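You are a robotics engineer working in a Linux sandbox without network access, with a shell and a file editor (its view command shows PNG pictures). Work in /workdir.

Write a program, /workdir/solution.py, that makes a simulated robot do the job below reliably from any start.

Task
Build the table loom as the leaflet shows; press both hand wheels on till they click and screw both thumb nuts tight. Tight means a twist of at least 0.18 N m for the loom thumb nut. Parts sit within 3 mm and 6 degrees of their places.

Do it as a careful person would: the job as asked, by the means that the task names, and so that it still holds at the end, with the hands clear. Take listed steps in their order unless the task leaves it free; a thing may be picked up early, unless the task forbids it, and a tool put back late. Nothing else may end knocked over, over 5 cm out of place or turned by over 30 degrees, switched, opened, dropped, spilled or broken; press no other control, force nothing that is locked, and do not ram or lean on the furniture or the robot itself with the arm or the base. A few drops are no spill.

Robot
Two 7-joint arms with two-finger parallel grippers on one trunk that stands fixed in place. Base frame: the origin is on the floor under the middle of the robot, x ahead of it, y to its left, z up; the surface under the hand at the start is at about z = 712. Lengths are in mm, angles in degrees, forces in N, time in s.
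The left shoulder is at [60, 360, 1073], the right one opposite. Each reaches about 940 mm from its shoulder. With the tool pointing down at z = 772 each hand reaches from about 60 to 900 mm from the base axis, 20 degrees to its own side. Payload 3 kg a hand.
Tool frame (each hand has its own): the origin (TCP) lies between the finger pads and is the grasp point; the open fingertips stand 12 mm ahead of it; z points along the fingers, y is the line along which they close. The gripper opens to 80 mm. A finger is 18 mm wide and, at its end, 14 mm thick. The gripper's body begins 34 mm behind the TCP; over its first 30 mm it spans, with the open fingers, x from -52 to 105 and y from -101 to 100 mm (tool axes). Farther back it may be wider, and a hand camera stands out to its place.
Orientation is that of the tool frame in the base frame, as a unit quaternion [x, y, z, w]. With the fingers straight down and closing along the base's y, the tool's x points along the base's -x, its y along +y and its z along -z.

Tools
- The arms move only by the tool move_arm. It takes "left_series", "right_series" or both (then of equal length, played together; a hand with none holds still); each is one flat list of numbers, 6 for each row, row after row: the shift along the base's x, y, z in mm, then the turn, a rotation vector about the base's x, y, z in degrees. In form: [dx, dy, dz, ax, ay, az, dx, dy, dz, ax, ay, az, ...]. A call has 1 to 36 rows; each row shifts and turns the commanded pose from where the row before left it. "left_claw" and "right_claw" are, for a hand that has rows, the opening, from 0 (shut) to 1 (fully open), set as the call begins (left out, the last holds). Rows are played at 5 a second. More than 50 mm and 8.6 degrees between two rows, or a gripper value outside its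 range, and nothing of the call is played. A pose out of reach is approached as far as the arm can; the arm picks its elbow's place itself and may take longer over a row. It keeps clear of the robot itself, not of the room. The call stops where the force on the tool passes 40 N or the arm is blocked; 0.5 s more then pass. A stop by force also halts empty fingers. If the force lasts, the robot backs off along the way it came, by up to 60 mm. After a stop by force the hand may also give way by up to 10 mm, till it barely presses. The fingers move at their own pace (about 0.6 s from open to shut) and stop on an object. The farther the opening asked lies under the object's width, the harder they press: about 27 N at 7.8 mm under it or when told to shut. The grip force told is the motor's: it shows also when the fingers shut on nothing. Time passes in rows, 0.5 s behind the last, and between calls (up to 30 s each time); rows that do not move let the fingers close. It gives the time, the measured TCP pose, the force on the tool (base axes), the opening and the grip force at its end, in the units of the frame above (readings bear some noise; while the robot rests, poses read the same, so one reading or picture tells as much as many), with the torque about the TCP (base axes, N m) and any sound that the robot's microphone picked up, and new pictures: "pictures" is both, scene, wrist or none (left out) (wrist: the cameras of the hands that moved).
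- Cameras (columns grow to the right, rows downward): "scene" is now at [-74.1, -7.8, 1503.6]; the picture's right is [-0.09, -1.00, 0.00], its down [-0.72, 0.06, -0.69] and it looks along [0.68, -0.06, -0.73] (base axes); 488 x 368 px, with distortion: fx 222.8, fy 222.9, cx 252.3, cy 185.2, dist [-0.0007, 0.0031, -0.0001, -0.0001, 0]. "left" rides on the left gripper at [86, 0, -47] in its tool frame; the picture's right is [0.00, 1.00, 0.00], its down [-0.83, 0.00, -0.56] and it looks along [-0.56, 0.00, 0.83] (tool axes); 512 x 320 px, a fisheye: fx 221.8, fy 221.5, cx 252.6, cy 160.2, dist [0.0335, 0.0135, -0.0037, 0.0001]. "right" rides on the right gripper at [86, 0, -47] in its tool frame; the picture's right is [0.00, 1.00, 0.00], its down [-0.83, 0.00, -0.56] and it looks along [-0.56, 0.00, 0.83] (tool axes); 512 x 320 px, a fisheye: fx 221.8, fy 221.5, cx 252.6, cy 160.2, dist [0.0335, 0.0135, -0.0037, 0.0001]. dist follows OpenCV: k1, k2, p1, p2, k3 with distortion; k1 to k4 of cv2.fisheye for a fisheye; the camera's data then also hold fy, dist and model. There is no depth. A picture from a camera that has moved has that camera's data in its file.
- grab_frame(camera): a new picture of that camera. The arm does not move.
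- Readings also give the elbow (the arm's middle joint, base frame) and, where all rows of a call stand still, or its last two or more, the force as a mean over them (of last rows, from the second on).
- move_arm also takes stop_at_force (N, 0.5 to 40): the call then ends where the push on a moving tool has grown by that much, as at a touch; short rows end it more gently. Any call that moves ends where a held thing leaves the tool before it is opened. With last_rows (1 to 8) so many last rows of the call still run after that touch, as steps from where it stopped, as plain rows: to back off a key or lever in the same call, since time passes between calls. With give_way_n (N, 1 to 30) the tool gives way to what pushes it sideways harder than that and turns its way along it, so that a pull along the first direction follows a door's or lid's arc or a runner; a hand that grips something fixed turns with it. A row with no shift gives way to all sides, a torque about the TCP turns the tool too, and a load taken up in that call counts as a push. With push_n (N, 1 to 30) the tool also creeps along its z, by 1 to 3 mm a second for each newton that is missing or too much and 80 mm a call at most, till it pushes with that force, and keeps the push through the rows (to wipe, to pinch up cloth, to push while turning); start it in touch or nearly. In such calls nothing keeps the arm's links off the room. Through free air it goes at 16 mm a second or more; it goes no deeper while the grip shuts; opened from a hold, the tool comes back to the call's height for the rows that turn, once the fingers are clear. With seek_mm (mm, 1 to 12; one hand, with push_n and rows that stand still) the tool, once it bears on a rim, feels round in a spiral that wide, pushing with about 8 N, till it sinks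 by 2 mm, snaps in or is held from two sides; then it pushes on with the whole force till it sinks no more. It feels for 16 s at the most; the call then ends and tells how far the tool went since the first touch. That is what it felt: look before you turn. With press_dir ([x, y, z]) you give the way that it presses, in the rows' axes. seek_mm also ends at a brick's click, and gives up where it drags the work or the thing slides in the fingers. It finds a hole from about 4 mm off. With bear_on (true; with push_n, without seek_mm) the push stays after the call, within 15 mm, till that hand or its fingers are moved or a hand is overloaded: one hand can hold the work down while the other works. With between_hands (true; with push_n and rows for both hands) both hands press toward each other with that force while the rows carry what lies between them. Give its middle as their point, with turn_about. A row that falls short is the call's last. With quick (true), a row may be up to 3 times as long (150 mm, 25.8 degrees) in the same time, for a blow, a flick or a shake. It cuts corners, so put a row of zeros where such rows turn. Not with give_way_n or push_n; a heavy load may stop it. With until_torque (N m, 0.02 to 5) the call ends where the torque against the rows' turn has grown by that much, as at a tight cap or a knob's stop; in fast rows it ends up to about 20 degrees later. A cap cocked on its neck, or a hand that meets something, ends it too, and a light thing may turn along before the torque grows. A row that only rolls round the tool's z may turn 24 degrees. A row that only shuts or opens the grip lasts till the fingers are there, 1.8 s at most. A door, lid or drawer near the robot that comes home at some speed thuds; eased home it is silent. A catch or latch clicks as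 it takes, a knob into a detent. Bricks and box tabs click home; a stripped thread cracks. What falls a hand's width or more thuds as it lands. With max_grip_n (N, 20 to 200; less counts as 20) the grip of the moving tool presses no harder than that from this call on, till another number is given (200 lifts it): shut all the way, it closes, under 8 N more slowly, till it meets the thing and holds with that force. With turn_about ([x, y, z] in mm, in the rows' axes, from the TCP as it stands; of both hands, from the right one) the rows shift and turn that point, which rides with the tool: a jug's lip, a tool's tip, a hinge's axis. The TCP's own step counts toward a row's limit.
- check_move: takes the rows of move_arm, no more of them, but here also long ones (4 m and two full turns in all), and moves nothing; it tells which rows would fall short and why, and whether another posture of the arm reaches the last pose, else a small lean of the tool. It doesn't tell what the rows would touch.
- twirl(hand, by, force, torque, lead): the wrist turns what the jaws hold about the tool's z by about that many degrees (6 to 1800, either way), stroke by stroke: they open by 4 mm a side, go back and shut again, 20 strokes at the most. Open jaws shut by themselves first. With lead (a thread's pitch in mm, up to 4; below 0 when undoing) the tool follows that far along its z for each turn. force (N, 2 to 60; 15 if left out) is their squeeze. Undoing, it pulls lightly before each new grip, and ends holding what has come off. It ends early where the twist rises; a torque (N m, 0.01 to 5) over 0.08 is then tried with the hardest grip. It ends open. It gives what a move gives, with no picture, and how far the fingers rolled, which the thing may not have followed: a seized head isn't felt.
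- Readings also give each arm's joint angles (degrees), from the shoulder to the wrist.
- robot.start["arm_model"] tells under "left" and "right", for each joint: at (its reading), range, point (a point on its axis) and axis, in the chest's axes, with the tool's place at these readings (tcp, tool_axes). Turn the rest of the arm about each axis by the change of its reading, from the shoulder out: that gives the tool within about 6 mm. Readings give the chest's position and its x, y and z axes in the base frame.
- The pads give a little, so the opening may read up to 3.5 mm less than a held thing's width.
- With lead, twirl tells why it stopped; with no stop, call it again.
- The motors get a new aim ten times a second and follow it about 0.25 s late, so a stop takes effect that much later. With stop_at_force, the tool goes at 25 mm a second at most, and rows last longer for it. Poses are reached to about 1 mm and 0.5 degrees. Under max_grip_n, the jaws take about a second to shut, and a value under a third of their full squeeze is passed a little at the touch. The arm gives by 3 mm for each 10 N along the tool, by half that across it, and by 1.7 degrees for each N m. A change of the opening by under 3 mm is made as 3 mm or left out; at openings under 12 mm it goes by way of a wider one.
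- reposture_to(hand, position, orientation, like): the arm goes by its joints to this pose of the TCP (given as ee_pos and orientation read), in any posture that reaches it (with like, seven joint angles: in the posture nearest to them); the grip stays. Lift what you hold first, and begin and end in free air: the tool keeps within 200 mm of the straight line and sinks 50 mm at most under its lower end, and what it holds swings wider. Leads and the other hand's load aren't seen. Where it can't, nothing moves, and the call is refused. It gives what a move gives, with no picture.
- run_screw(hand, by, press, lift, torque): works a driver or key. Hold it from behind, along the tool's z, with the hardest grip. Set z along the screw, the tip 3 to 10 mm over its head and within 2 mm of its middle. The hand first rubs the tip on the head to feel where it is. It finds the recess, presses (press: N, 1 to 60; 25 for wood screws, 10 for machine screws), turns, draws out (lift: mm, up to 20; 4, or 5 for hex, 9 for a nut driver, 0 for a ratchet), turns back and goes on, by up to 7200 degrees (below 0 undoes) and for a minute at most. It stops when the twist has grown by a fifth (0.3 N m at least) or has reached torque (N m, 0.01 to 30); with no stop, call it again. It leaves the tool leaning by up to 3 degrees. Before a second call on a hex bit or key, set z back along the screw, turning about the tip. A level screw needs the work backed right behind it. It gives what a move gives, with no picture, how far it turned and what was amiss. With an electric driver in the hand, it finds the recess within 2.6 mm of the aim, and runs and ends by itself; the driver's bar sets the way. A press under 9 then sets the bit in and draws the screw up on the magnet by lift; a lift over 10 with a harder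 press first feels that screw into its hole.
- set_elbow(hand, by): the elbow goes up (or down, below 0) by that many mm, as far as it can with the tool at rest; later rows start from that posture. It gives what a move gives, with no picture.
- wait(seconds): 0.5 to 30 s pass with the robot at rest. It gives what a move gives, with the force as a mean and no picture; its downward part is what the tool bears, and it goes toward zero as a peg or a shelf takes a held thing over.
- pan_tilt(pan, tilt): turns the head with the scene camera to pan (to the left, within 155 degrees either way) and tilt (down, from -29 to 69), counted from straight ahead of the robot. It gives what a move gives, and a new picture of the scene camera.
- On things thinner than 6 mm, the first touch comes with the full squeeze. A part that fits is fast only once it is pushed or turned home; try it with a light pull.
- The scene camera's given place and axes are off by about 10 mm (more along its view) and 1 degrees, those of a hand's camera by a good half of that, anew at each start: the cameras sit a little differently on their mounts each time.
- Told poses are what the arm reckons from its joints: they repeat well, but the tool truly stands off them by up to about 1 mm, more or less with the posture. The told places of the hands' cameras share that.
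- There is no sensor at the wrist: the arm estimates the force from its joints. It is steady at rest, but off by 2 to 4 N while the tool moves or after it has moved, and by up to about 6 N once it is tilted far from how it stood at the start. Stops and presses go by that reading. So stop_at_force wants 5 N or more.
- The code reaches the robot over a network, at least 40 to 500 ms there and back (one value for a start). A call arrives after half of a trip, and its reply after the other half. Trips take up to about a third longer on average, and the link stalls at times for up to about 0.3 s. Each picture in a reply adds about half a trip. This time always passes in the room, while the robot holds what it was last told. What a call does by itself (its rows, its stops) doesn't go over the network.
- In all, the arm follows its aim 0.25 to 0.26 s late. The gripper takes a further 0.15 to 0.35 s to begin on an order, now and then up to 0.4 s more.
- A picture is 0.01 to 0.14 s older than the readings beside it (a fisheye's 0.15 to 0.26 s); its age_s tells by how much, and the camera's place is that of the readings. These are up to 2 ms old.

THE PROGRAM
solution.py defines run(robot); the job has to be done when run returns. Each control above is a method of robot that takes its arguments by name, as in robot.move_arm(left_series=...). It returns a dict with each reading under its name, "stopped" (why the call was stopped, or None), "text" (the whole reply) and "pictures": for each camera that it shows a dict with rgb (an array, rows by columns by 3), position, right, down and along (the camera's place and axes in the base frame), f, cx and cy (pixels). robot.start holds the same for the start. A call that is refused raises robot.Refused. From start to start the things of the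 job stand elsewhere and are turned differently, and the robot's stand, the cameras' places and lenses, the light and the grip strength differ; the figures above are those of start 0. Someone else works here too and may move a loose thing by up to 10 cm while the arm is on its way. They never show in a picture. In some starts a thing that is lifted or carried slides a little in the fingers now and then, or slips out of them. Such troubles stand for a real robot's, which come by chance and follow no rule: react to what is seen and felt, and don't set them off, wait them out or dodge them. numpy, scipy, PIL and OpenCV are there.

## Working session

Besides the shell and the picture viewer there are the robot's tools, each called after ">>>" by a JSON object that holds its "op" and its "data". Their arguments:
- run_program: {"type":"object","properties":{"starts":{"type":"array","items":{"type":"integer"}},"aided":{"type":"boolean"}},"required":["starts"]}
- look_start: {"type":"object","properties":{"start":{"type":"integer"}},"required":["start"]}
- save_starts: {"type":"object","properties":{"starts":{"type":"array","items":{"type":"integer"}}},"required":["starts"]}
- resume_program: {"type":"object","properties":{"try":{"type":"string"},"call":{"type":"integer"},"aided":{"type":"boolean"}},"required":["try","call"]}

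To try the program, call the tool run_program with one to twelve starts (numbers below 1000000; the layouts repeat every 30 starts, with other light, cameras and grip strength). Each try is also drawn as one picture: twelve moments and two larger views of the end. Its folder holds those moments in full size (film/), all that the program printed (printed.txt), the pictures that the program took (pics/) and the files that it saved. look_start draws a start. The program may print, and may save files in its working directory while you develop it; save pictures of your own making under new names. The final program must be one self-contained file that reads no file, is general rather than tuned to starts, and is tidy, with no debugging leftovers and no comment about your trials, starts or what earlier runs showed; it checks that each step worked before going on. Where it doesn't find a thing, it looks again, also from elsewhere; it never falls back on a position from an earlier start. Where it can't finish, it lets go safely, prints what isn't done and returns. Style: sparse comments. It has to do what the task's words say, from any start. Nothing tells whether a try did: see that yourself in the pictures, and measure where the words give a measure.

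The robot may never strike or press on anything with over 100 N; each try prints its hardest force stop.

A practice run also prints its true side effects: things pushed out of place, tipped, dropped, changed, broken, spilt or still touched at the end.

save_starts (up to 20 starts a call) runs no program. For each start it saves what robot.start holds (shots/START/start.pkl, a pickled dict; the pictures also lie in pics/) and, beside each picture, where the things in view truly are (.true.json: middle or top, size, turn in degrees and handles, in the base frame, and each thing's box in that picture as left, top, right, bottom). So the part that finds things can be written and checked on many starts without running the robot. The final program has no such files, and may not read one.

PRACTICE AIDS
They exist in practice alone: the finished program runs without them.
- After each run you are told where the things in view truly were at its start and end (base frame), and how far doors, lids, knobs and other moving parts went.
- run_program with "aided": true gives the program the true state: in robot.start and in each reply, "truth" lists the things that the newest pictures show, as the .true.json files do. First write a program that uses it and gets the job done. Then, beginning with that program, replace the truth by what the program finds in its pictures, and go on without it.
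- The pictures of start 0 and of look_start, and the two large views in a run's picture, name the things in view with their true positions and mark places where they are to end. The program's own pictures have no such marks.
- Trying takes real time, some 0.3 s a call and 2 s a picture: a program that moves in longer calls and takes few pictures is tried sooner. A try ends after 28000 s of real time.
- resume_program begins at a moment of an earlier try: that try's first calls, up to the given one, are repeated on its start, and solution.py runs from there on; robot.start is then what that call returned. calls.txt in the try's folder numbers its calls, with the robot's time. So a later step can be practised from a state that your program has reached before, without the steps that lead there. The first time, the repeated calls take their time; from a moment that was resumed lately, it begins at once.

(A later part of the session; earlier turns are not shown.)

```bash
cd /workdir && cat src/b_parts.py src/h_look.py
```

```text
# ---------------------------------------------------------------- the kit
# The kit's frame lies in the middle of the loom base's top, x along the beams, away from their stubs.

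MAT_Z, TABLE_Z = -14.0, -20.0
MAT_X, MAT_Y = (-205.0, 105.0), (-380.0, 380.0)


def tooth(x0, x1, z0, z1, lead0=2.0, lead1=2.0):
    outline = [(x0, z0), (x1, z0), (x0, z1 - 1.5 * lead0), (x0 + lead0, z1), (x1, z1 - 1.5 * lead1), (x1 - lead1, z1)]
    return np.array([(x, y, z) for x, z in outline for y in (-6, 6)], float)


def flat(outline, z):
    return np.array([(x, y, h) for x, y in outline for h in np.atleast_1d(z)], float)


def oblong(x, y, z):
    return box(x, y, (z,))[[0, 1, 3, 2]]


def boat(quarter):
    half = quarter + [(-x, y) for x, y in quarter[::-1] if x]
    return half + [(x, -y) for x, y in half[::-1] if y]


HEDDLE = Shape([box(66.2, 3, (0, 79)), box(52.4, 4.9, (0, 10.5)), box(52.4, 4.9, (68.7, 79))])
SHAPES = {
    "side": Shape([box(80, 6, (-10, 0)), box(122, 6, (0, 20)), tooth(-12.6, 12.6, 20, 102),
                   lathe(2, (102, 3), (121, 3), (123, 1.5), n=12)]
                  + mirrored([box((19.4, 34), 6, (20, 50)), tooth(19.4, 34, 50, 102, 2, 0), tooth(34, 55.6, 20, 50, 0, 2),
                              box((55.6, 68.4), 6, (20, 36)), tooth(68.4, 93.6, 20, 50),
                              box((93.6, 106.4), 6, (20, 24)), tooth(106.4, 122, 20, 50, 2, 0)], 0)),
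    "beam": Shape([lathe(0, (-43.2, 12.8), (42.2, 12.8)), lathe(0, (-52, 12), (52, 12)),
                   lathe(0, (-72.5, 6), (68, 6)), lathe(0, (-84.5, 2.5), (-82.5, 4.5), (-72, 4.5))]),
    "rod": Shape([lathe(0, (-52, 8), (52, 8)), lathe(0, (-66.3, 6), (66.3, 6))]),
    "blue heddle": HEDDLE,
    "yellow heddle": HEDDLE,
    "key": Shape([box(12.6, 6.6, (-0.6, 13)), box(5.9, 4.9, (-13, -0.6))] + mirrored([box(12.6, (6.6, 9), (-5.4, 13))], 1), 1.3),
    "wheel": Shape([lathe(0, (-7.6, 19.9), (7.6, 19.9), n=32)], 1.5, [(lathe(0, (7.8, 4.7), n=16), X)]),
    "bar": Shape([box(74, 26, 5)], marks=[(oblong(39, 12, 5), Z)]
                 + [(lathe(2, (5, 3.7), at=(x, 0, 0), n=16), Z) for x in (-60, 60)]),
    "nut": Shape([lathe(2, (-2.5, 12.4), (6.5, 12.4), n=48), lathe(2, (-6.5, 6.5), (-2.5, 6.5))], 1.5,
                 [(lathe(2, (6.5 * s, 3.2), n=16), s * Z) for s in (-1, 1)]),
    "shuttle": Shape([flat(boat([(37.5, 0), (30.6, 6.6), (18, 10.4)]), (-8.2, 7.5))], 1.5,
                     [(flat(boat([(17, 2.2), (0, 4.8)]), 8.2), Z)]),
}
SHAPES["shuttle"].boxes = Boxes.around([box(x, y, 8) for x, y in ((21, 10.4), (30, 7.5), (36, 3))])


def posts(places, x, y, height):
    return [box(x, y, (MAT_Z + 0.6, MAT_Z + height)) + (a, b, 0) for a, b in places]


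def nest_posts(xs, ys, apart, x, y, height):
    return posts([(a, b + s * apart) for a in xs for b in ys for s in (-1, 1)], x, y, height)


BASE = Shape([box(75, 125, (MAT_Z + 0.6, 0))], 3.0, [(oblong((x - 6.4, x + 6.4), 80.4, 0), Z) for x in (-60, 60)])
MAT = Shape([box(MAT_X, MAT_Y, (TABLE_Z, MAT_Z))], 6.0)
TABLE = Shape([box((-228, 600), 1000, (TABLE_Z - 40, TABLE_Z))], 500)
HOLDERS = [Shape(pieces, 2.5) for pieces in (
    nest_posts((-165, -105), (165, 225), 11.4, 5, 4.6, 13),
    nest_posts((-105, 5), (285, 345), 10.1, 12, 3.5, 9),
    nest_posts((-10, 60), (170, 225), 9.1, 8, 3.5, 12),
    nest_posts((-40, 80), (-175, -235), 10.1, 4, 3.5, 20),
    nest_posts((-40, 80), (-295, -345), 10.1, 4, 3.5, 14),
    posts([(x, y) for x in (-148, -122) for y in (-175, -235)], 3.4, 12, 8)
    + nest_posts((-135,), (-175, -235), 17.4, 9, 2.8, 5),
    posts([(-172, -10), (-172, 70)], 18, 3, 8),
    mirrored(mirrored(posts([(80, 121.7)], 3.5, 11.7, 5) + posts([(68.2, 130)], 8.3, 3.5, 5), 0), 1),
)]

FINGER = Shape([box(9, (0, 14), (-6, 12)),
                np.vstack([box(9, (4, 14), (-6,)), box(10.5, (15, 26), (-24,))]), box(10.5, (0, 26), (-40, -24))], 9)

NESTS = ([("side", shift(-50, y, -4)) for y in (345, 285)]
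         + [("beam", shift(20, y, -1)) for y in (-175, -235)]
         + [("wheel", shift(-135, y, 6)) for y in (-174.5, -234.5)]
         + [("rod", shift(20, y, -6)) for y in (-295, -345)]
         + [("yellow heddle", shift(25, 170, MAT_Z)), ("blue heddle", shift(25, 225, MAT_Z)),
            ("bar", shift(-172, 30, -1) @ turn(Z, 90))])

# ---------------------------------------------------------------- getting about and looking

TABLE_HEIGHT = 712.0
# What the left hand looks at for an overview, and from where: x, y, yaw, tilt, distance. The right one mirrors it.
OVERVIEW = [(-60, 340, 0, 12, 250), (-60, 230, -75, 52, 265), (-70, 270, 60, 45, 265), (50, 190, 10, 25, 245),
            (-100, 90, 0, 10, 225), (70, 40, -20, 50, 270), (20, 20, -90, 28, 225), (-130, 110, -150, 30, 245)]
PLAIN, LIKELY, SEEN, GLIMPSED = 1.15, 0.8, 0.7, 0.38
ROOM = 14.0
STUD_HOLD = 120.0


def raised(T, z):
    return shift(0, 0, max(z - T[2, 3], 0)) @ T


class Observer:
    """Moves the hands through free air and keeps the scene true to what their cameras see."""

    def __init__(self, robot):
        self.link = Link(robot)
        self.arms = [Arm(self.link, name) for name in ("left", "right")]
        self.scene = Scene(np.eye(4), self.arms)
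        self.askew, self.looks = False, None

    def room(self, arm, poses, opening):
        obstacles = self.scene.obstacles()
        gaps = [clearance(HAND, poses, obstacles, width) for width in (opening, arm.width)]
        if arm.load:
            gaps.append(clearance(arm.load.shape.boxes, poses @ inv(arm.hold), obstacles))
        return np.min(gaps)

    def glide(self, arm, *goals, **options):
        goal = goals[-1]
        if norm(step(arm.aim, goal)) < 0.4 and options.get("opening") is None:
            return
        for way in (goals, [goal]):
            stopped = arm.go(*way, **options)
            self.check_load(arm)
            if not stopped and not arm.misses(goal):
                # Each move lands a little off, so the aim is only trimmed toward the reading.
                arm.aim = stepped(goal, 0.2 * step(goal, arm.pose))
                return
            arm.aim = arm.pose
            if stopped:
                break
        self.scene.failures.append((arm, goal))
        arm.cramped = True
        raise Trouble(f"the {arm.name} hand did not get through: {stopped or 'out of reach'}")

    def unwind(self, arm):
        """Takes an arm that has wound itself up back to its plain posture."""
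        here, home = arm.chain.solve([arm.pose, arm.home])[0]
        limit, arm.cramped = 35 if arm.cramped else np.inf if arm.load else 110, False
        if np.abs(arm.reading("joint angles") - here).max() > limit:
            above = raised(arm.aim, arm.home[2, 3])
            for goal in above, shift(step(above, arm.home)[:3] / 2) @ above:
                arm.go(goal, pace=25)
                self.check_load(arm)
            self.link.call("reposture_to", hand=arm.name, position=arm.home[:3, 3].tolist(), like=home.tolist(),
                           orientation=Rotation.from_matrix(arm.home[:3, :3]).as_quat().tolist())
            arm.aim = arm.pose
            self.check_load(arm)

    def check_load(self, arm):
        thing = arm.load
        if thing and (arm.width < 2.5 or "left the" in (self.link.state["stopped"] or "")):
            thing.pose, arm.load, self.askew = arm.pose @ inv(arm.hold), None, True
            self.lose(thing)
        if thing and arm.width < 0.6 * arm.gripped:
            if thing.kind == "side" and arm.width < 8:
                arm.hold = arm.first_hold = shift(0, 0, STUD_HOLD - arm.hold[2, 3]) @ arm.hold
            arm.gripped, arm.slid = arm.width, True
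            raise Trouble(f"the {thing.kind} has nearly slipped out")

    def lose(self, thing):
        self.scene.parts.remove(thing)
        self.scene.lost.append(thing)
        for seat in self.scene.seats:
            if seat.part is thing:
                seat.part, seat.done = None, False
        raise Trouble(f"lost the {thing.kind}")

    def crossing(self, arm, start, end):
        """Poses from start to end; the lean is taken off on the way if the wrist would come near to straight."""
        q, margin = arm.chain.solve(arm.line(start, end))
        plain = len(q) < 3 or margin.min() > 1.5 and q[:, 5].min() > 8
        return [start, end] if plain else [start, arm.chain.eased(start), arm.chain.eased(end), end]

    def make_way(self, arm):
        """Sends the other arm home; if its way is blocked, this one goes first."""
        for other in [a for a in self.arms if a is not arm and a.misses(a.home)]:
            if not attempt(self.travel, other, other.home, None, False):
                self.travel(arm, arm.home, alone=False)
                self.travel(other, other.home, alone=False)

    def travel(self, arm, goal, opening=None, alone=True):
        """Goes up as far as needed, across and down; with `alone`, the other arm gets out of the way first."""
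        if alone:
            self.make_way(arm)
        alone = not any(other.misses(other.home) for other in self.arms if other is not arm)
        if alone or arm.cramped:
            self.unwind(arm)
        for z in np.arange(min(arm.aim[2, 3], goal[2, 3]), self.scene.kit[2, 3] + 420, 15):
            way = [raised(arm.aim, z), raised(goal, z)]
            way = self.crossing(arm, *way) if alone else way
            poses = way[:1] + [T for A, B in zip(way, way[1:]) for T in arm.line(A, B, 12)]
            if self.room(arm, poses, arm.width if opening is None else opening) >= ROOM:
                break
        self.glide(arm, way[0], pace=25)
        try:
            self.glide(arm, *way[1:], opening=opening, rest=1)
        except Trouble:
            self.scene.failures += [(arm, goal)] * arm.cramped
            raise
        self.glide(arm, goal, pace=20, rest=1)

    def look(self, arm, near):
        """A picture, by which the kit's frame is also trimmed around a point."""
        view, scene = arm.snap(), self.scene
        loom = [scene.base] + [s.part for s in scene.seats if s.done and s.kind in ("side", "bar")]
        x, y, _ = np.abs(apply(inv(scene.kit), near))
        for fixed in [loom] * int(x < 100 and y < 130) + [loom + [scene.mat] + scene.holders]:
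            others = [t for t in scene.screens() if t not in fixed]
            others += [arm.load.at(arm.pose @ inv(arm.hold))] if arm.load else []
            fit = Fit([view], fixed, others, shift(near), (1.5, 1.5, 0.7, 0, 0, 0.3))
            if fit.support > 0.25 and fit.count > 150:
                scene.move_kit(fit.move)
                break
        return view

    def look_at(self, thing, taken, distances):
        for arm, pose in self.scene.viewpoints(thing, taken, distances)[:1]:
            self.travel(arm, pose, 80)
            return self.look(arm, thing.middle)
        raise Trouble(f"no view of the {thing.kind}")

    def overview(self, arm):
        views, obstacles = [], self.scene.obstacles()
        for x, y, yaw, tilt, distance in OVERVIEW:
            wish = self.scene.kit @ facing((x, arm.side * y, 0), arm.side * yaw, tilt, distance)
            back = unit((arm.chain.point[0] - wish[:3, 3]) * (1, 1, 0))
            poses = np.array([shift(d * back + h * Z) @ wish for h in range(0, 101, 20) for d in range(0, 200, 20)])
            for pose in poses[(arm.chain.solve(poses)[1] > 5) & (clearance(HAND, poses, obstacles, 80) > ROOM)][:1]:
                self.travel(arm, pose, 80)
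                views.append(arm.snap())
        return views

    def find_kit(self):
        views = [View(picture) for picture in self.link.state["pictures"].values()]
        for pan in (0, -40, 40, None):
            kit, score = find_mat(views, TABLE_HEIGHT)
            if score > 0.3:
                return kit
            if pan is not None:
                views.append(View(self.link.call("pan_tilt", pan=pan, tilt=45)["pictures"]["scene"]))
        raise Trouble("the mat with the loom's parts is not in sight")

    def survey(self):
        scene, views = self.scene, []
        scene.move_kit(self.find_kit() @ inv(scene.kit))
        for arm in self.arms:
            own = self.overview(arm)
            arm.cast = colour_cast(own)
            for view in own:
                view.cast = arm.cast
            things = [t.at(inv(scene.kit) @ t.pose) for t in [scene.mat, scene.base] + scene.standing()]
            arm.offset, kit, support = calibrate(own, things, scene.kit)
            scene.move_kit(kit @ inv(scene.kit))
            if support < 0.2:
                raise Trouble("the loom's parts can't be made out")
            views += own
        scene.room[0].pose = scene.kit
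        scene.room[1:] = bystanders(views, scene.kit, scene.standing())
        for thing in scene.parts:
            seen, mark = track(self.nearest(views, thing.middle, thing), thing, scene.screens(thing), (1.5, .7, .4, .5, .5, .7))
            thing.pose, thing.origin, thing.sure = seen.pose, seen.pose, mark > SEEN
        for kind in LOOSE:
            self.adopt(self.candidates(kind, views), SEEN)
        self.looks = Looks(views, scene)

    def nearest(self, views, point, but=None):
        clear = [v for v in views if v.sees(point[None, None], self.scene.screens(but))[1].all()]
        return sorted(clear or views, key=lambda v: norm(v.eye - point))[:3]

    def missing(self, kind):
        return sum(s.kind == kind for s in self.scene.seats) - sum(t.kind == kind for t in self.scene.parts)

    def candidates(self, kind, views, guesses=(), witnesses=1):
        """Marks and poses for further things of a kind that the views may show."""
        scene = self.scene
        sighted = self.looks.sightings(kind, views) if self.looks else []
        if kind not in RESTS:
            sighted += [t.at(t.pose @ turn(Z, 180)) for t in sighted if kind == "beam"]
            return [home_in(self.nearest(views, t.middle), t, scene.screens()) for t in [*guesses, *sighted]]
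        places = [(spot, self.nearest(views, spot)) for _, spot in spots(kind, views, scene.kit, scene.standing())]
        places = [place for place in places if len(place[1]) >= witnesses][:self.missing(kind) + 3]
        found = [identify(kind, *place, scene.kit, scene.screens())[0] for place in places]
        for t in sighted[:1] + [t for t in sighted if norm(t.middle - sighted[0].middle) > 15][:1]:
            if len(near := self.nearest(views, t.middle)) >= witnesses:
                found += tumbled(kind, t.middle, near, scene.kit, scene.screens())
        return found

    def adopt(self, found, least):
        """Adds the best of the finds to the scene, as far as things are missing; gives whether there was one."""
        parts, count = self.scene.parts, len(self.scene.parts)
        for mark, thing in sorted(found, key=lambda f: -f[0]):
            known = any(t.kind == thing.kind and norm(t.middle - thing.middle) < 15 for t in parts)
            if mark > least and self.missing(thing.kind) and not known:
                thing.pose, thing.sure = righted(thing), False
                parts.append(thing)
        return len(parts) > count

    def search(self, kind, last=None):
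        """Looks for missing things, first below where one was last, then all over the mat."""
        views, found, guesses = [], [], []
        if last:
            corners = apply(inv(self.scene.kit) @ last.pose, last.shape.corners)
            foot = np.r_[corners[:, :2].mean(0), corners[:, 2].min() - 4]
            fall = np.clip(foot, (MAT_X[0], MAT_Y[0], MAT_Z), (MAT_X[1] + 40, MAT_Y[1], MAT_Z)) - foot
            guesses = [last.at(shift(self.scene.kit[:3, :3] @ fall) @ last.pose), last.at(last.origin)]
            changes = [shift(x, 0, 0) for x in (-15, 15)] + [turn(X, a) for a in (-50, -25, 25, 50) if kind in TALL]
            guesses += [t.at(t.pose @ T) for t in guesses for T in changes]
        for k in range(4 if last else 0):
            views.append(self.look_at(guesses[0], views, (230, 280)))
            if k:
                found += self.candidates(kind, views[-3:], guesses, 2)
                if self.adopt(found, PLAIN):
                    return
        views = [view for arm in self.arms for view in self.overview(arm)]
        if not self.adopt(found + self.candidates(kind, views, guesses), LIKELY):
            raise Trouble(f"a {kind} can't be found")

    def inspect(self, thing):
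        """Looks from several sides until it is clear how the thing lies."""
        scene, views = self.scene, []
        for k in range(4):
            views.append(self.look_at(thing, views, thing.shape.radius + np.array([100, 130, 170])))
            mark, best = track(views, thing, scene.screens(thing), (1.5, 1.5, 1, 3, 3, 3))[::-1]
            found = [(mark - 0.1 - misfit(best, views, scene.kit), best)]
            if k and thing.kind in RESTS:
                found += identify(thing.kind, thing.middle, views, scene.kit, scene.screens(thing))
                if max(m for m, _ in found) < PLAIN:
                    found += tumbled(thing.kind, thing.middle, views, scene.kit, scene.screens(thing))
            mark, best = max(found, key=lambda f: f[0])
            rival = max([m for m, t in found if not alike(t, best)], default=0)
            if k and mark > SEEN:
                thing.pose = righted(best)
                if mark > rival + 0.12 or k == 3:
                    thing.sure = True
                    return
            elif k:
                break
        self.lose(thing)
```

```bash
cd /workdir && cat src/c_arm.py src/a_geom.py
```

```text
# ---------------------------------------------------------------- arms

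class Trouble(Exception):
    """A step did not work out."""


def attempt(action, *arguments):
    try:
        action(*arguments)
    except Trouble as trouble:
        print(f"Setback: {trouble}.")
        return False
    return True


class Chain:
    """Kinematics of one arm, for judging which poses it reaches with ease."""

    def __init__(self, model, chest):
        self.at = np.array(model["at"])
        self.low, self.high = np.array(model["range"]).T
        self.point = apply(chest, model["point"])
        self.axis = unit(np.array(model["axis"]) @ chest[:3, :3].T)
        tip = shift(model["tcp"])
        tip[:3, :3] = Rotation.from_matrix(np.array(model["tool_axes"]).T).as_matrix()
        self.tip = chest @ tip
        self.sense = np.sign(self.axis[0, 2])

    def forward(self, q):
        R, p = np.tile(np.eye(3), (len(q), 1, 1)), np.zeros((len(q), 3))
        points, axes = [], []
        for point, axis, a in zip(self.point, self.axis, np.radians(q - self.at).T):
            points.append(R @ point + p)
            axes.append(R @ axis)
            K = np.cross(np.eye(3), axis)
            R = R @ (np.eye(3) + np.sin(a)[:, None, None] * K + (1 - np.cos(a))[:, None, None] * (K @ K))
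            p = points[-1] - R @ point
        tcp = R @ self.tip[:3, 3] + p
        points, axes = np.stack(points, 1), np.stack(axes, 1)
        return R @ self.tip[:3, :3], tcp, points, axes

    def split(self, T):
        """Tool poses as their lean from the vertical, their yaw within the wrist's travel, and the wrist's roll."""
        z = T[..., :3, 2]
        lean = unit(np.cross(-Z, z)) * np.arccos(np.clip(-z[..., 2:], -1, 1))
        bearing = heading(T[..., :3, 3] - self.point[0])
        roll = self.sense * (bearing - heading(Rotation.from_rotvec(-lean).apply(-T[..., :3, 0])))
        middle = (self.low[6] + self.high[6]) / 2
        roll = (roll - middle + 180) % 360 - 180 + middle
        return np.degrees(lean), bearing - self.sense * roll, roll

    def eased(self, T):
        """The pose with no more lean than its distance calls for."""
        out = (T[:3, 3] - self.point[0]) * (1, 1, 0)
        lean = turn(unit(np.cross(-Z, out)), np.clip((norm(out) - 760) / 4, 0, 40))
        return shift(T[:3, 3]) @ lean @ turn(Z, self.split(T)[1]) @ DOWN

    def solve(self, poses):
        """Joint angles for each pose, and how many degrees they keep from any limit (below 0: out of reach)."""
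        poses = np.array(poses)
        q = np.tile([0.0, 30, 0, 105, 0, 45, 0], (len(poses), 1))
        q[:, 0], q[:, 6] = self.sense * heading(poses[:, :3, 3] - self.point[0]), self.split(poses)[2]
        rest = q.copy()
        for k in range(24):
            R, p, points, axes = self.forward(q)
            J = np.concatenate([np.cross(axes, p[:, None] - points) / 300, axes], 2).transpose(0, 2, 1)
            miss = np.c_[(poses[:, :3, 3] - p) / 300,
                         Rotation.from_matrix(poses[:, :3, :3] @ R.transpose(0, 2, 1)).as_rotvec()]
            ease = 0.5 * (np.clip(q, self.low + 18, self.high - 18) - q) + (rest - q) * [0, 0, .08, 0, .08, 0, 0]
            ease = np.radians(ease)[..., None] * (k < 17)
            Jt = J.transpose(0, 2, 1)
            dq = np.degrees(ease + Jt @ np.linalg.solve(J @ Jt + 0.002 * np.eye(6), miss[..., None] - J @ ease))[..., 0]
            q = np.clip(q + dq / np.maximum(1, np.abs(dq).max(1, keepdims=True) / 20), self.low, self.high)
            q[:, 3] = np.maximum(q[:, 3], STRAIGHT_ELBOW)
        room = np.minimum(q - self.low, self.high - q)
        room[:, 3] = np.minimum(room[:, 3], (q[:, 3] - STRAIGHT_ELBOW) / 2)
        return q, np.where(norm(miss) < 0.005, room.min(1), -1.0)

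    def balls(self, poses):
        """For each pose, balls (middle and radius) that cover the forearm and the hand."""
        _, _, points, axes = self.forward(self.solve(poses)[0])
        wrist, along, across = points[:, 4], axes[:, 4] * np.sign(self.point[0, 1]), axes[:, 5]
        balls = [(wrist + d * along, 60) for d in range(0, 351, 70)]
        balls += [(wrist + d * along + s * across, 50) for d in (0, 80, 160) for s in (-60, 60)]
        balls += [((poses @ (x, y, z, 1))[:, :3], r) for x, y, z, r in
                  [(0, 0, -130, 55), (0, 0, -190, 55), (0, 0, -250, 55), (0, -70, -70, 40), (0, 0, -70, 40),
                   (0, 70, -70, 40), (85, 0, -65, 25), (0, 0, -10, 25)]]
        return np.stack([np.c_[middle, np.full(len(poses), r)] for middle, r in balls], 1)


STRAIGHT_ELBOW = 27.0
TOUCH = 8.0


class Arm:
    def __init__(self, link, name):
        self.link, self.name = link, name
        chest = shift(link.state["chest position"])
        chest[:3, :3] = np.array(link.state["chest axes"]).T
        self.chain = Chain(link.state["arm_model"][name], chest)
        self.aim = self.pose
        self.side = np.sign(self.chain.point[0, 1])
        self.home = tool(self.chain.point[0] + (510, 270 * self.side, -90))
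        self.offset, self.cast = np.eye(4), np.zeros(3)
        self.load = self.hold = self.first_hold = self.gripped = None
        self.slid = self.cramped = False

    def reading(self, key):
        return np.array(self.link.state[f"{self.name}_{key}"], float)

    @property
    def pose(self):
        T = shift(self.reading("ee_pos"))
        T[:3, :3] = Rotation.from_quat(self.reading("orientation")).as_matrix()
        return T

    @property
    def width(self):
        return float(self.reading("width"))

    @property
    def force(self):
        return self.reading("wrist_force")

    @property
    def torque(self):
        return self.reading("ft_torque")[2]

    def play(self, poses, opening=None, **options):
        """Leads the aim through the poses; gives why it stopped, if it did."""
        if opening is not None:
            options[f"{self.name}_claw"] = float(np.clip(opening / 80, 0, 1))
        for k in range(0, len(poses), 36):
            leg = poses[k:k + 36]
            rows = [step(a, b) for a, b in zip([self.aim] + leg, leg)]
            options[f"{self.name}_series"] = [round(float(v), 4) for v in np.ravel(rows)]
            reply = self.link.call("move_arm", **options)
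            self.aim = leg[-1]
            if reply["stopped"] or "out of reach" in reply["text"]:
                self.aim = self.pose
                return reply["stopped"]
        return None

    def line(self, A, B, pace=45.0):
        (lean_a, yaw_a, _), (lean_b, yaw_b, _) = self.chain.split(A), self.chain.split(B)
        sweep = norm(lean_b - lean_a) + abs(yaw_b - yaw_a)
        n = max(1, int(np.ceil(max(norm(B[:3, 3] - A[:3, 3]) / pace, sweep / 8.4))))
        return [shift(A[:3, 3] + t * (B - A)[:3, 3]) @ turn(lean_a + t * (lean_b - lean_a))
                @ turn(Z, yaw_a + t * (yaw_b - yaw_a)) @ DOWN for t in np.arange(1, n + 1) / n]

    def go(self, *goals, pace=45.0, rest=0, **options):
        poses = [T for A, B in zip((self.aim,) + goals, goals) for T in self.line(A, B, pace)]
        return self.play(poses + poses[-1:] * rest, **options)

    def feel(self, goal, pace=4.0, force=TOUCH):
        """Goes straight to the goal, but stops at a touch; gives whether it did."""
        start, way = self.aim, step(self.aim, goal)
        stopped = self.go(goal, pace=pace, stop_at_force=force)
        if stopped and "on the row's line" in self.link.state["text"]:
            self.aim = stepped(start, way * (step(start, self.pose)[:3] @ way[:3]) / (way[:3] @ way[:3] + 1e-9))
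        return bool(stopped)

    def misses(self, goal):
        miss = step(self.pose, goal)
        return norm(miss[:3]) > 5 or norm(miss[3:]) > 3

    def snap(self):
        picture = self.link.call("grab_frame", camera=self.name)["pictures"][self.name]
        return View(picture, self.offset, self.cast, fingers(self.pose, self.width))

    def grip(self, opening, **options):
        self.play([self.aim], opening, **options)
        return self.width


class Link:
    """The robot, with its newest readings."""

    def __init__(self, robot):
        self.robot = robot
        self.state, self.clicks = dict(robot.start), 0

    def call(self, control, **arguments):
        try:
            reply = getattr(self.robot, control)(**arguments)
        except self.robot.Refused as refusal:
            raise Trouble(f"the robot refused {control}: {refusal}")
        self.state.update(reply)
        self.clicks += bool(re.search("heard:.*(snap|click)", reply.get("text", "")))
        return reply

"""Builds the table loom. Lengths are in mm, angles in degrees, poses are 4 x 4 matrices."""
import itertools
import re

import cv2
import numpy as np
from scipy.ndimage import gaussian_filter, gaussian_filter1d
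from scipy.optimize import least_squares
from scipy.spatial import ConvexHull
from scipy.spatial.transform import Rotation

X, Y, Z = np.eye(3)


# ---------------------------------------------------------------- geometry

def shift(*v):
    T = np.eye(4)
    T[:3, 3] = v[0] if len(v) == 1 else v
    return T


def turn(axis, deg=1.0):
    T = np.eye(4)
    T[:3, :3] = Rotation.from_rotvec(np.radians(deg) * np.asarray(axis, float)).as_matrix()
    return T


def inv(T):
    out = np.eye(4)
    out[:3, :3] = T[:3, :3].T
    out[:3, 3] = -T[:3, :3].T @ T[:3, 3]
    return out


def apply(T, points):
    return np.asarray(points, float) @ T[:3, :3].T + T[:3, 3]


def small(v):
    """The pose for a shift and a rotation vector."""
    return shift(v[:3]) @ turn(v[3:6])


def rotvec(R):
    return np.degrees(Rotation.from_matrix(R[:3, :3]).as_rotvec())


def step(A, B):
    """Shift and turn, in base axes, that lead from pose A to pose B."""
    return np.r_[B[:3, 3] - A[:3, 3], rotvec(B[:3, :3] @ A[:3, :3].T)]


def stepped(A, v):
    B = turn(v[3:6]) @ A
    B[:3, 3] = A[:3, 3] + v[:3]
    return B


def norm(v):
    return np.linalg.norm(v, axis=-1)


def unit(v):
    return v / (norm(v)[..., None] + 1e-12)


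def angle(a, b):
    return np.degrees(np.arccos(np.clip(unit(a) @ unit(b), -1, 1)))


def heading(v):
    return np.degrees(np.arctan2(v[..., 1], v[..., 0]))


def swing(a, b):
    """The shortest turn that takes direction a to direction b."""
    return turn(unit(np.cross(a, b)), angle(a, b))


DOWN = turn(Y, 180)


def tool(position, yaw=0.0, lean=0.0):
    """Fingers down, the camera facing `yaw`, then leant so that the fingers point that way."""
    return shift(position) @ turn(Z, yaw) @ turn(Y, -lean) @ DOWN


def span(r):
    return (-r, r) if np.isscalar(r) else r


def box(x, y, z):
    return np.array(list(itertools.product(span(x), span(y), span(z))), float)


def lathe(axis, *rings, at=(0, 0, 0), n=24):
    """A convex body of revolution from (height, radius) pairs."""
    a = (np.arange(n) + 0.5) * 2 * np.pi / n
    points = np.vstack([np.c_[np.full(n, h), r * np.cos(a), r * np.sin(a)] for h, r in rings])
    return np.roll(points, axis, 1) + at


def mirrored(pieces, axis):
    return pieces + [p * np.where(np.arange(3) == axis, -1, 1) for p in pieces]


class Boxes:
    """Oriented boxes, for clearance checks."""

    def __init__(self, centre, axes, half):
        self.centre, self.axes, self.half = centre, axes, half

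    @staticmethod
    def around(pieces):
        """One box for each piece, but four that make an octagon for a thick round one."""
        rows = []
        for p in pieces:
            centre, half = (p.max(0) + p.min(0)) / 2, (p.max(0) - p.min(0)) / 2
            if len(p) > 40 and half[1] > 10:
                axis = X if np.isclose(half[1], half[2]) else Z
                rows += [(centre, turn(axis, a)[:3, :3], half * (1, 0.42, 1)) for a in range(0, 180, 45)]
            else:
                rows.append((centre, np.eye(3), half))
        return Boxes(*map(np.array, zip(*rows)))

    @staticmethod
    def join(groups):
        return Boxes(*(np.concatenate([getattr(g, k) for g in groups]) for k in ("centre", "axes", "half")))

    def at(self, T):
        return Boxes(apply(T, self.centre), T[:3, :3] @ self.axes, self.half)

    def distances(self, points):
        inside = np.einsum("nbi,bij->nbj", points[:, None] - self.centre, self.axes)
        return norm(np.maximum(np.abs(inside) - self.half, 0)).min(1)

    def gaps(self, other, limit=30.0, rise=0.0):
        """For each box a lower bound of its distance to the other group while it rises, below 0 where they overlap."""
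        centre = self.centre + rise / 2 * Z
        reach_a = (np.abs(self.axes) @ self.half[..., None])[..., 0] + rise / 2 * Z
        reach_b = (np.abs(other.axes) @ other.half[..., None])[..., 0]
        i, j = np.nonzero(np.abs(centre[:, 2, None] - other.centre[:, 2]) - reach_a[:, 2, None] < reach_b[:, 2] + limit)
        for k in (1, 0):
            close = np.abs(centre[i, k] - other.centre[j, k]) - reach_a[i, k] - reach_b[j, k] < limit
            i, j = i[close], j[close]
        out = np.full(len(centre), limit)
        if len(i):
            A, B = self.axes[i].transpose(0, 2, 1), other.axes[j].transpose(0, 2, 1)
            mixed = np.hstack([np.cross(A[:, :, None], B[:, None]).reshape(-1, 9, 3), np.cross(A, Z), np.cross(B, Z)])
            ways = np.hstack([A, B, np.where(norm(mixed)[..., None] > 1e-3, unit(mixed), A[:, :1])])
            gap = (np.abs(ways @ (centre[i] - other.centre[j])[..., None]) - np.abs(ways[..., 2:]) * rise / 2
                   - np.abs(ways @ self.axes[i]) @ self.half[i][..., None]
                   - np.abs(ways @ other.axes[j]) @ other.half[j][..., None])
            np.minimum.at(out, i, gap[..., 0].max(1))
        return out


class Shape:
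    """A union of convex pieces, with points along its edges for fitting it to pictures."""

    def __init__(self, pieces, pitch=2.0, marks=()):
        self.pieces, self.pitch = pieces, pitch
        self.boxes = Boxes.around(pieces)
        self.corners = np.vstack(pieces)
        self.middle = (self.corners.min(0) + self.corners.max(0)) / 2
        self.radius = norm(self.corners - self.middle).max()
        self.skins = [np.unique((p + p[:, None]).reshape(-1, 3) / 2, axis=0) if len(p) < 16 else p for p in pieces]
        hulls = [ConvexHull(p) for p in pieces]
        self.planes = [np.unique(h.equations.round(5), axis=0) for h in hulls]
        rows = []
        for k, hull in enumerate(hulls):
            own = []
            for f, g in ((f, g) for f, around in enumerate(hull.neighbors) for g in around if g > f):
                n1, n2 = hull.equations[[f, g], :3]
                if n1 @ n2 < 0.9999:
                    a, b = hull.points[np.intersect1d(hull.simplices[f], hull.simplices[g])]
                    own += self.sample(a, b, n1, n2, pitch)
            p, _, n1, n2 = np.array(own).transpose(1, 0, 2)
            buried = self.contains(p + 0.2 * n1 - 0.1 * n2, k) | self.contains(p + 0.2 * n2 - 0.1 * n1, k)
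            rows += list(itertools.compress(own, ~buried))
        for outline, normal in marks:
            for a, b in zip(outline, np.roll(outline, 1, 0)):
                rows += self.sample(a, b, normal, normal, pitch)
        self.point, self.tangent, self.n1, self.n2 = np.array(rows).transpose(1, 0, 2)
        bend = (self.n1 * self.n2).sum(1)
        self.sharp = (bend < 0.75) | (bend > 0.9999)

    @staticmethod
    def sample(a, b, n1, n2, pitch):
        n = max(1, round(norm(b - a) / pitch))
        return [(a + (b - a) * (i + 0.5) / n, unit(b - a), n1, n2) for i in range(n)]

    def contains(self, points, but=None):
        inside = np.zeros(len(points), bool)
        for k, planes in enumerate(self.planes):
            if k != but:
                inside |= (points @ planes[:, :3].T + planes[:, 3]).max(1) < 0
        return inside

    def hides(self, eye, points, grow=-0.15):
        """Which of the points (in the shape's frame) it hides from the eye."""
        ray = points - eye
        t = np.clip(ray @ (self.middle - eye) / (ray * ray).sum(1), 0, 1)
        near = np.nonzero(norm(eye + ray * t[:, None] - self.middle) < self.radius + max(grow, 0) + 1)[0]
        hidden = np.zeros(len(points), bool)
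        for planes in self.planes if len(near) else ():
            rate = ray[near] @ planes[:, :3].T
            rate[np.abs(rate) < 1e-9] = 1e-9
            t = (grow - planes[:, :3] @ eye - planes[:, 3]) / rate
            enter = np.maximum(np.where(rate < 0, t, 0).max(1), 0)
            hidden[near] |= enter < np.minimum(np.where(rate > 0, t, 1).min(1), 1)
        return hidden


class Thing:
    def __init__(self, kind, pose, shape=None):
        self.kind, self.pose, self.shape = kind, pose, shape or SHAPES[kind]
        self.sure, self.handled, self.setbacks, self.origin = True, 0, 0, pose

    @property
    def middle(self):
        return apply(self.pose, self.shape.middle)

    @property
    def boxes(self):
        return self.shape.boxes.at(self.pose)

    def at(self, pose):
        return Thing(self.kind, pose, self.shape)

    def hides(self, eye, points, grow):
        back = inv(self.pose)
        return self.shape.hides(apply(back, eye), apply(back, points), grow)
```

```bash
cd /workdir && ls runs | tail -30; cat S; cat dev/t60.py; cat dev/t61.py; cat dev/t66.py; cat dev/fake.py
```

```text
046_start337
047_start1
048_start1
049_start6
050_start1
051_start224
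051_start225
051_start226
051_start227
051_start228
051_start229
051_start230
051_start231
051_start232
051_start233
051_start234
051_start235
052_start227
053_start236
053_start237
053_start238
053_start239
053_start240
053_start241
053_start242
053_start243
053_start244
053_start245
053_start246
053_start247
#!/bin/bash
# S run-prefix : notable events
for d in /workdir/runs/$1*; do echo "== $(basename $d) $(tail -1 $d/log.txt | tr -s ' ')"; grep -E '!!|SLID|jiggle|search|straighten|reposture|left the|Traceback' $d/log.txt | sed 's/^ *\([0-9]*\) *[0-9.]* */\1 /; s/-0\.0\b/0/g; s/\([ []\)0\.0\b/\10/g; s/move_arm //' | cut -c1-${W:-150} | head -${N:-12}; done
exec(open('/workdir/dev/ld.py').read())
d='051_start227'
P=[p for p in sorted(glob.glob(f'runs/{d}/pics/*.png'),key=lambda f:int(os.path.basename(f).split('_')[0])) if 'scene' not in p and not os.path.basename(p).startswith('000')]
C=[int(l.split()[0]) for l in open(f'runs/{d}/calls.txt') if 'grab_frame' in l]
M=shift(EYE); M[:3,:3]=Rotation.from_matrix(np.array([[0,1,0],[-.83,0,-.56],[-.56,0,.83]]).T).as_matrix()
S=pickle.load(open(f'runs/{d}/snaps.pkl','rb'))[1]; S=S[list(S)[0]]
class R0(Run):
    def __init__(s): s.start=227; s.S={-1:dict(state=S,arm='left')}
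sc=R0().scene(-1)
def view(name):
    f=f'runs/{d}/pics/{name}.png'; a=sc.arms['right' in name]; p=json.load(open(f[:-3]+'json')); p['rgb']=cv2.imread(f)[...,::-1]
    v=View(p,a.offset,a.cast); v.fingers=fingers(v.told@inv(M),80); return v
if __name__=='__main__':
    print(len(P),len(C),[(os.path.basename(p),c) for p,c in zip(P,C)][-46:-34])
    print([(str(s),s.done) for s in sc.seats])
exec(open('/workdir/dev/t60.py').read().split("if __name__")[0])
th=next(t for t in sc.parts if t.kind=='yellow heddle')
V=[view(n) for n in ('566_right','568_right','582_right','584_right')]
best=[]
for a in (-10,10,20,30):
    T=shift(750,34,760)@turn(Z,22)@turn(X,a)@shift(-th.shape.middle)
    m,t=home_in(V,th.at(T),sc.screens(th)); best.append((m,t)); print(a,round(m,2),t.middle,t.pose[2,:3])
m,t=max(best,key=lambda b:b[0]); th.pose=righted(t); th.setbacks=3
print('up',th.pose[2,:3], 'lean',angle(th.pose[:3,2],Z))
save('tmp/v.png',tile([draw(v,[th],sc.screens(th),1)[::-1,::-1] for v in V],2))
obst=sc.obstacles(th)
print('lift',clearance(th.shape.boxes,[shift(0,0,25)@th.pose],obst,None,RISE), 'now',clearance(th.shape.boxes,[th.pose],obst))
holds,w,c=GRASPS[th.kind]; P=th.pose@holds
print(leaning(P)); print(clearance(HAND,P,obst,w+7,RISE)); print([a.chain.solve(P)[1] for a in sc.arms])
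print(sc.pickups(th)[0])
pickle.dump(th.pose,open('tmp/h227.pkl','wb'))
seats=[s for s in sc.seats if s.kind==th.kind]
m=sc.plan(th,seats); print(desc(m,th,sc)); print(squared(m.reach,m.hold,True).round(2),m.hold.round(2))
print('gap',clearance(HAND,[th.pose@m.reach],obst,min(m.opening,80),RISE),clearance(HAND,[th.pose@m.reach],th.boxes,min(m.opening,80),RISE))
for kind,T in NESTS:
    if kind==th.kind:
        for a in (0,3,-6,12,-20,20,-30,30,40,-40):
            th.pose=sc.kit@shift(0,0,abs(a)/3)@T@turn(X,a); th.setbacks=0; t=time.time(); print(a,desc(sc.plan(th,seats),th,sc),round(time.time()-t,1))
import glob,pickle,re,sys,numpy as np
for d in sorted(glob.glob('/workdir/runs/0*_start*')):
    r=int(d.split('/')[-1][:3])
    if r<int(sys.argv[1]): continue
    try: S=pickle.load(open(d+'/snaps.pkl','rb'))[0]; L=open(d+'/log.txt').read().split('\n')
    except Exception: continue
    stage=[(int(l.split()[0]),l.split('===== ')[1].split(' cpu')[0]) for l in L if '=====' in l]
    at=lambda n:([s for k,s in stage if k<n] or ['?'])[-1]
    ok={}
    for s in S:
        k=s['state']['kit'][:3,3]
        for t in s['truth']:
            if 'key' not in t['name']: continue
            c=np.array(t['centre'])-k
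            if abs(abs(c[0])-60)<14 and abs(abs(c[1])-100)<14 and c[2]>45:
                key=(int(np.sign(c[0])),int(np.sign(c[1]))); done=s['state']['seats'][4+(key[0]<0)+2*(key[1]<0)][1]
                good=t['tilt']<5 and c[2]<52.5
                if good and done: ok[key]=s['n']
                elif not good and key in ok: print(d[14:],key,'ok',ok[key],at(ok[key]),'-> bad',s['n'],at(s['n']),c.round(),t['tilt']); del ok[key]
# python3 dev/fake.py RUN_startS call ndone : state for resuming a run of the final build, the first ndone seats filled
exec(open('/workdir/dev/ld.py').read())
d,n,nd=sys.argv[1],int(sys.argv[2]),int(sys.argv[3]); start=int(d.split('start')[1])
M=shift(EYE); M[:3,:3]=Rotation.from_matrix(np.array([[0,1,0],[-.83,0,-.56],[-.56,0,.83]]).T).as_matrix()
P=[p for p in sorted(glob.glob(f'runs/{d}/pics/*.png'),key=lambda f:int(os.path.basename(f).split('_')[0])) if 'scene' not in p and not os.path.basename(p).startswith('000')][:16]
sc=Scene(truekit(start),mkarms(start%30)); views=[]
for a in sc.arms:
    own=[]
    for f in [p for p in P if a.name in p]:
        p=json.load(open(f[:-3]+'json')); p['rgb']=cv2.imread(f)[...,::-1]; v=View(p); v.fingers=fingers(v.told@inv(M),80); own.append(v)
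    a.cast=colour_cast(own)
    for v in own: v.cast=a.cast
    a.offset,kit,s=calibrate(own,[t.at(inv(sc.kit)@t.pose) for t in [sc.mat,sc.base]+sc.standing()],sc.kit); sc.move_kit(kit@inv(sc.kit)); views+=own; print(len(own),s,kit[:3,3])
sc.room[0].pose=sc.kit; sc.room[1:]=bystanders(views,sc.kit,sc.standing())
for kind,c in (('key',4),('nut',2),('shuttle',1)):
    F=[identify(kind,s,sorted(views,key=lambda v:norm(v.eye-s))[:3],sc.kit,sc.screens())[0] for _,s in spots(kind,views,sc.kit,sc.standing())[:c+1]]
    for m,t in sorted(F,key=lambda f:-f[0])[:c]: t.sure=False; sc.parts.append(t)
sh=Looks(views,sc).share.ravel(); i=np.nonzero(sh>2e-6)[0].astype(np.int32); pickle.dump((i,sh[i].astype(np.float32)),open(f'tmp/share_{d}.pkl','wb'))
used=[]
for k,s in enumerate(sc.seats[:nd]):
    if s.kind=='wheel': s.pose[0,3]=WHEEL_HOME
    if s.kind=='nut': s.pose[2,3]=NUT_HOME
    s.part=next(t for t in sc.parts if t.kind==s.kind and t not in used); used.append(s.part); s.part.pose=sc.kit@s.pose; s.done=k<len(sc.seats)-1
S=dict(kit=sc.kit,parts=[(t.kind,t.pose,t.sure,t.handled) for t in sc.parts],room=[(t.kind,t.pose,t.shape.pieces) for t in sc.room],
    seats=[(sc.parts.index(x.part) if x.part else None,x.done,x.pose.copy()) for x in sc.seats],lost=[],arms=[(a.offset,a.cast,None,None,a.pose,80) for a in sc.arms])
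pickle.dump(([],{n:S}),open(f'runs/{d}/snaps.pkl','wb'))
```

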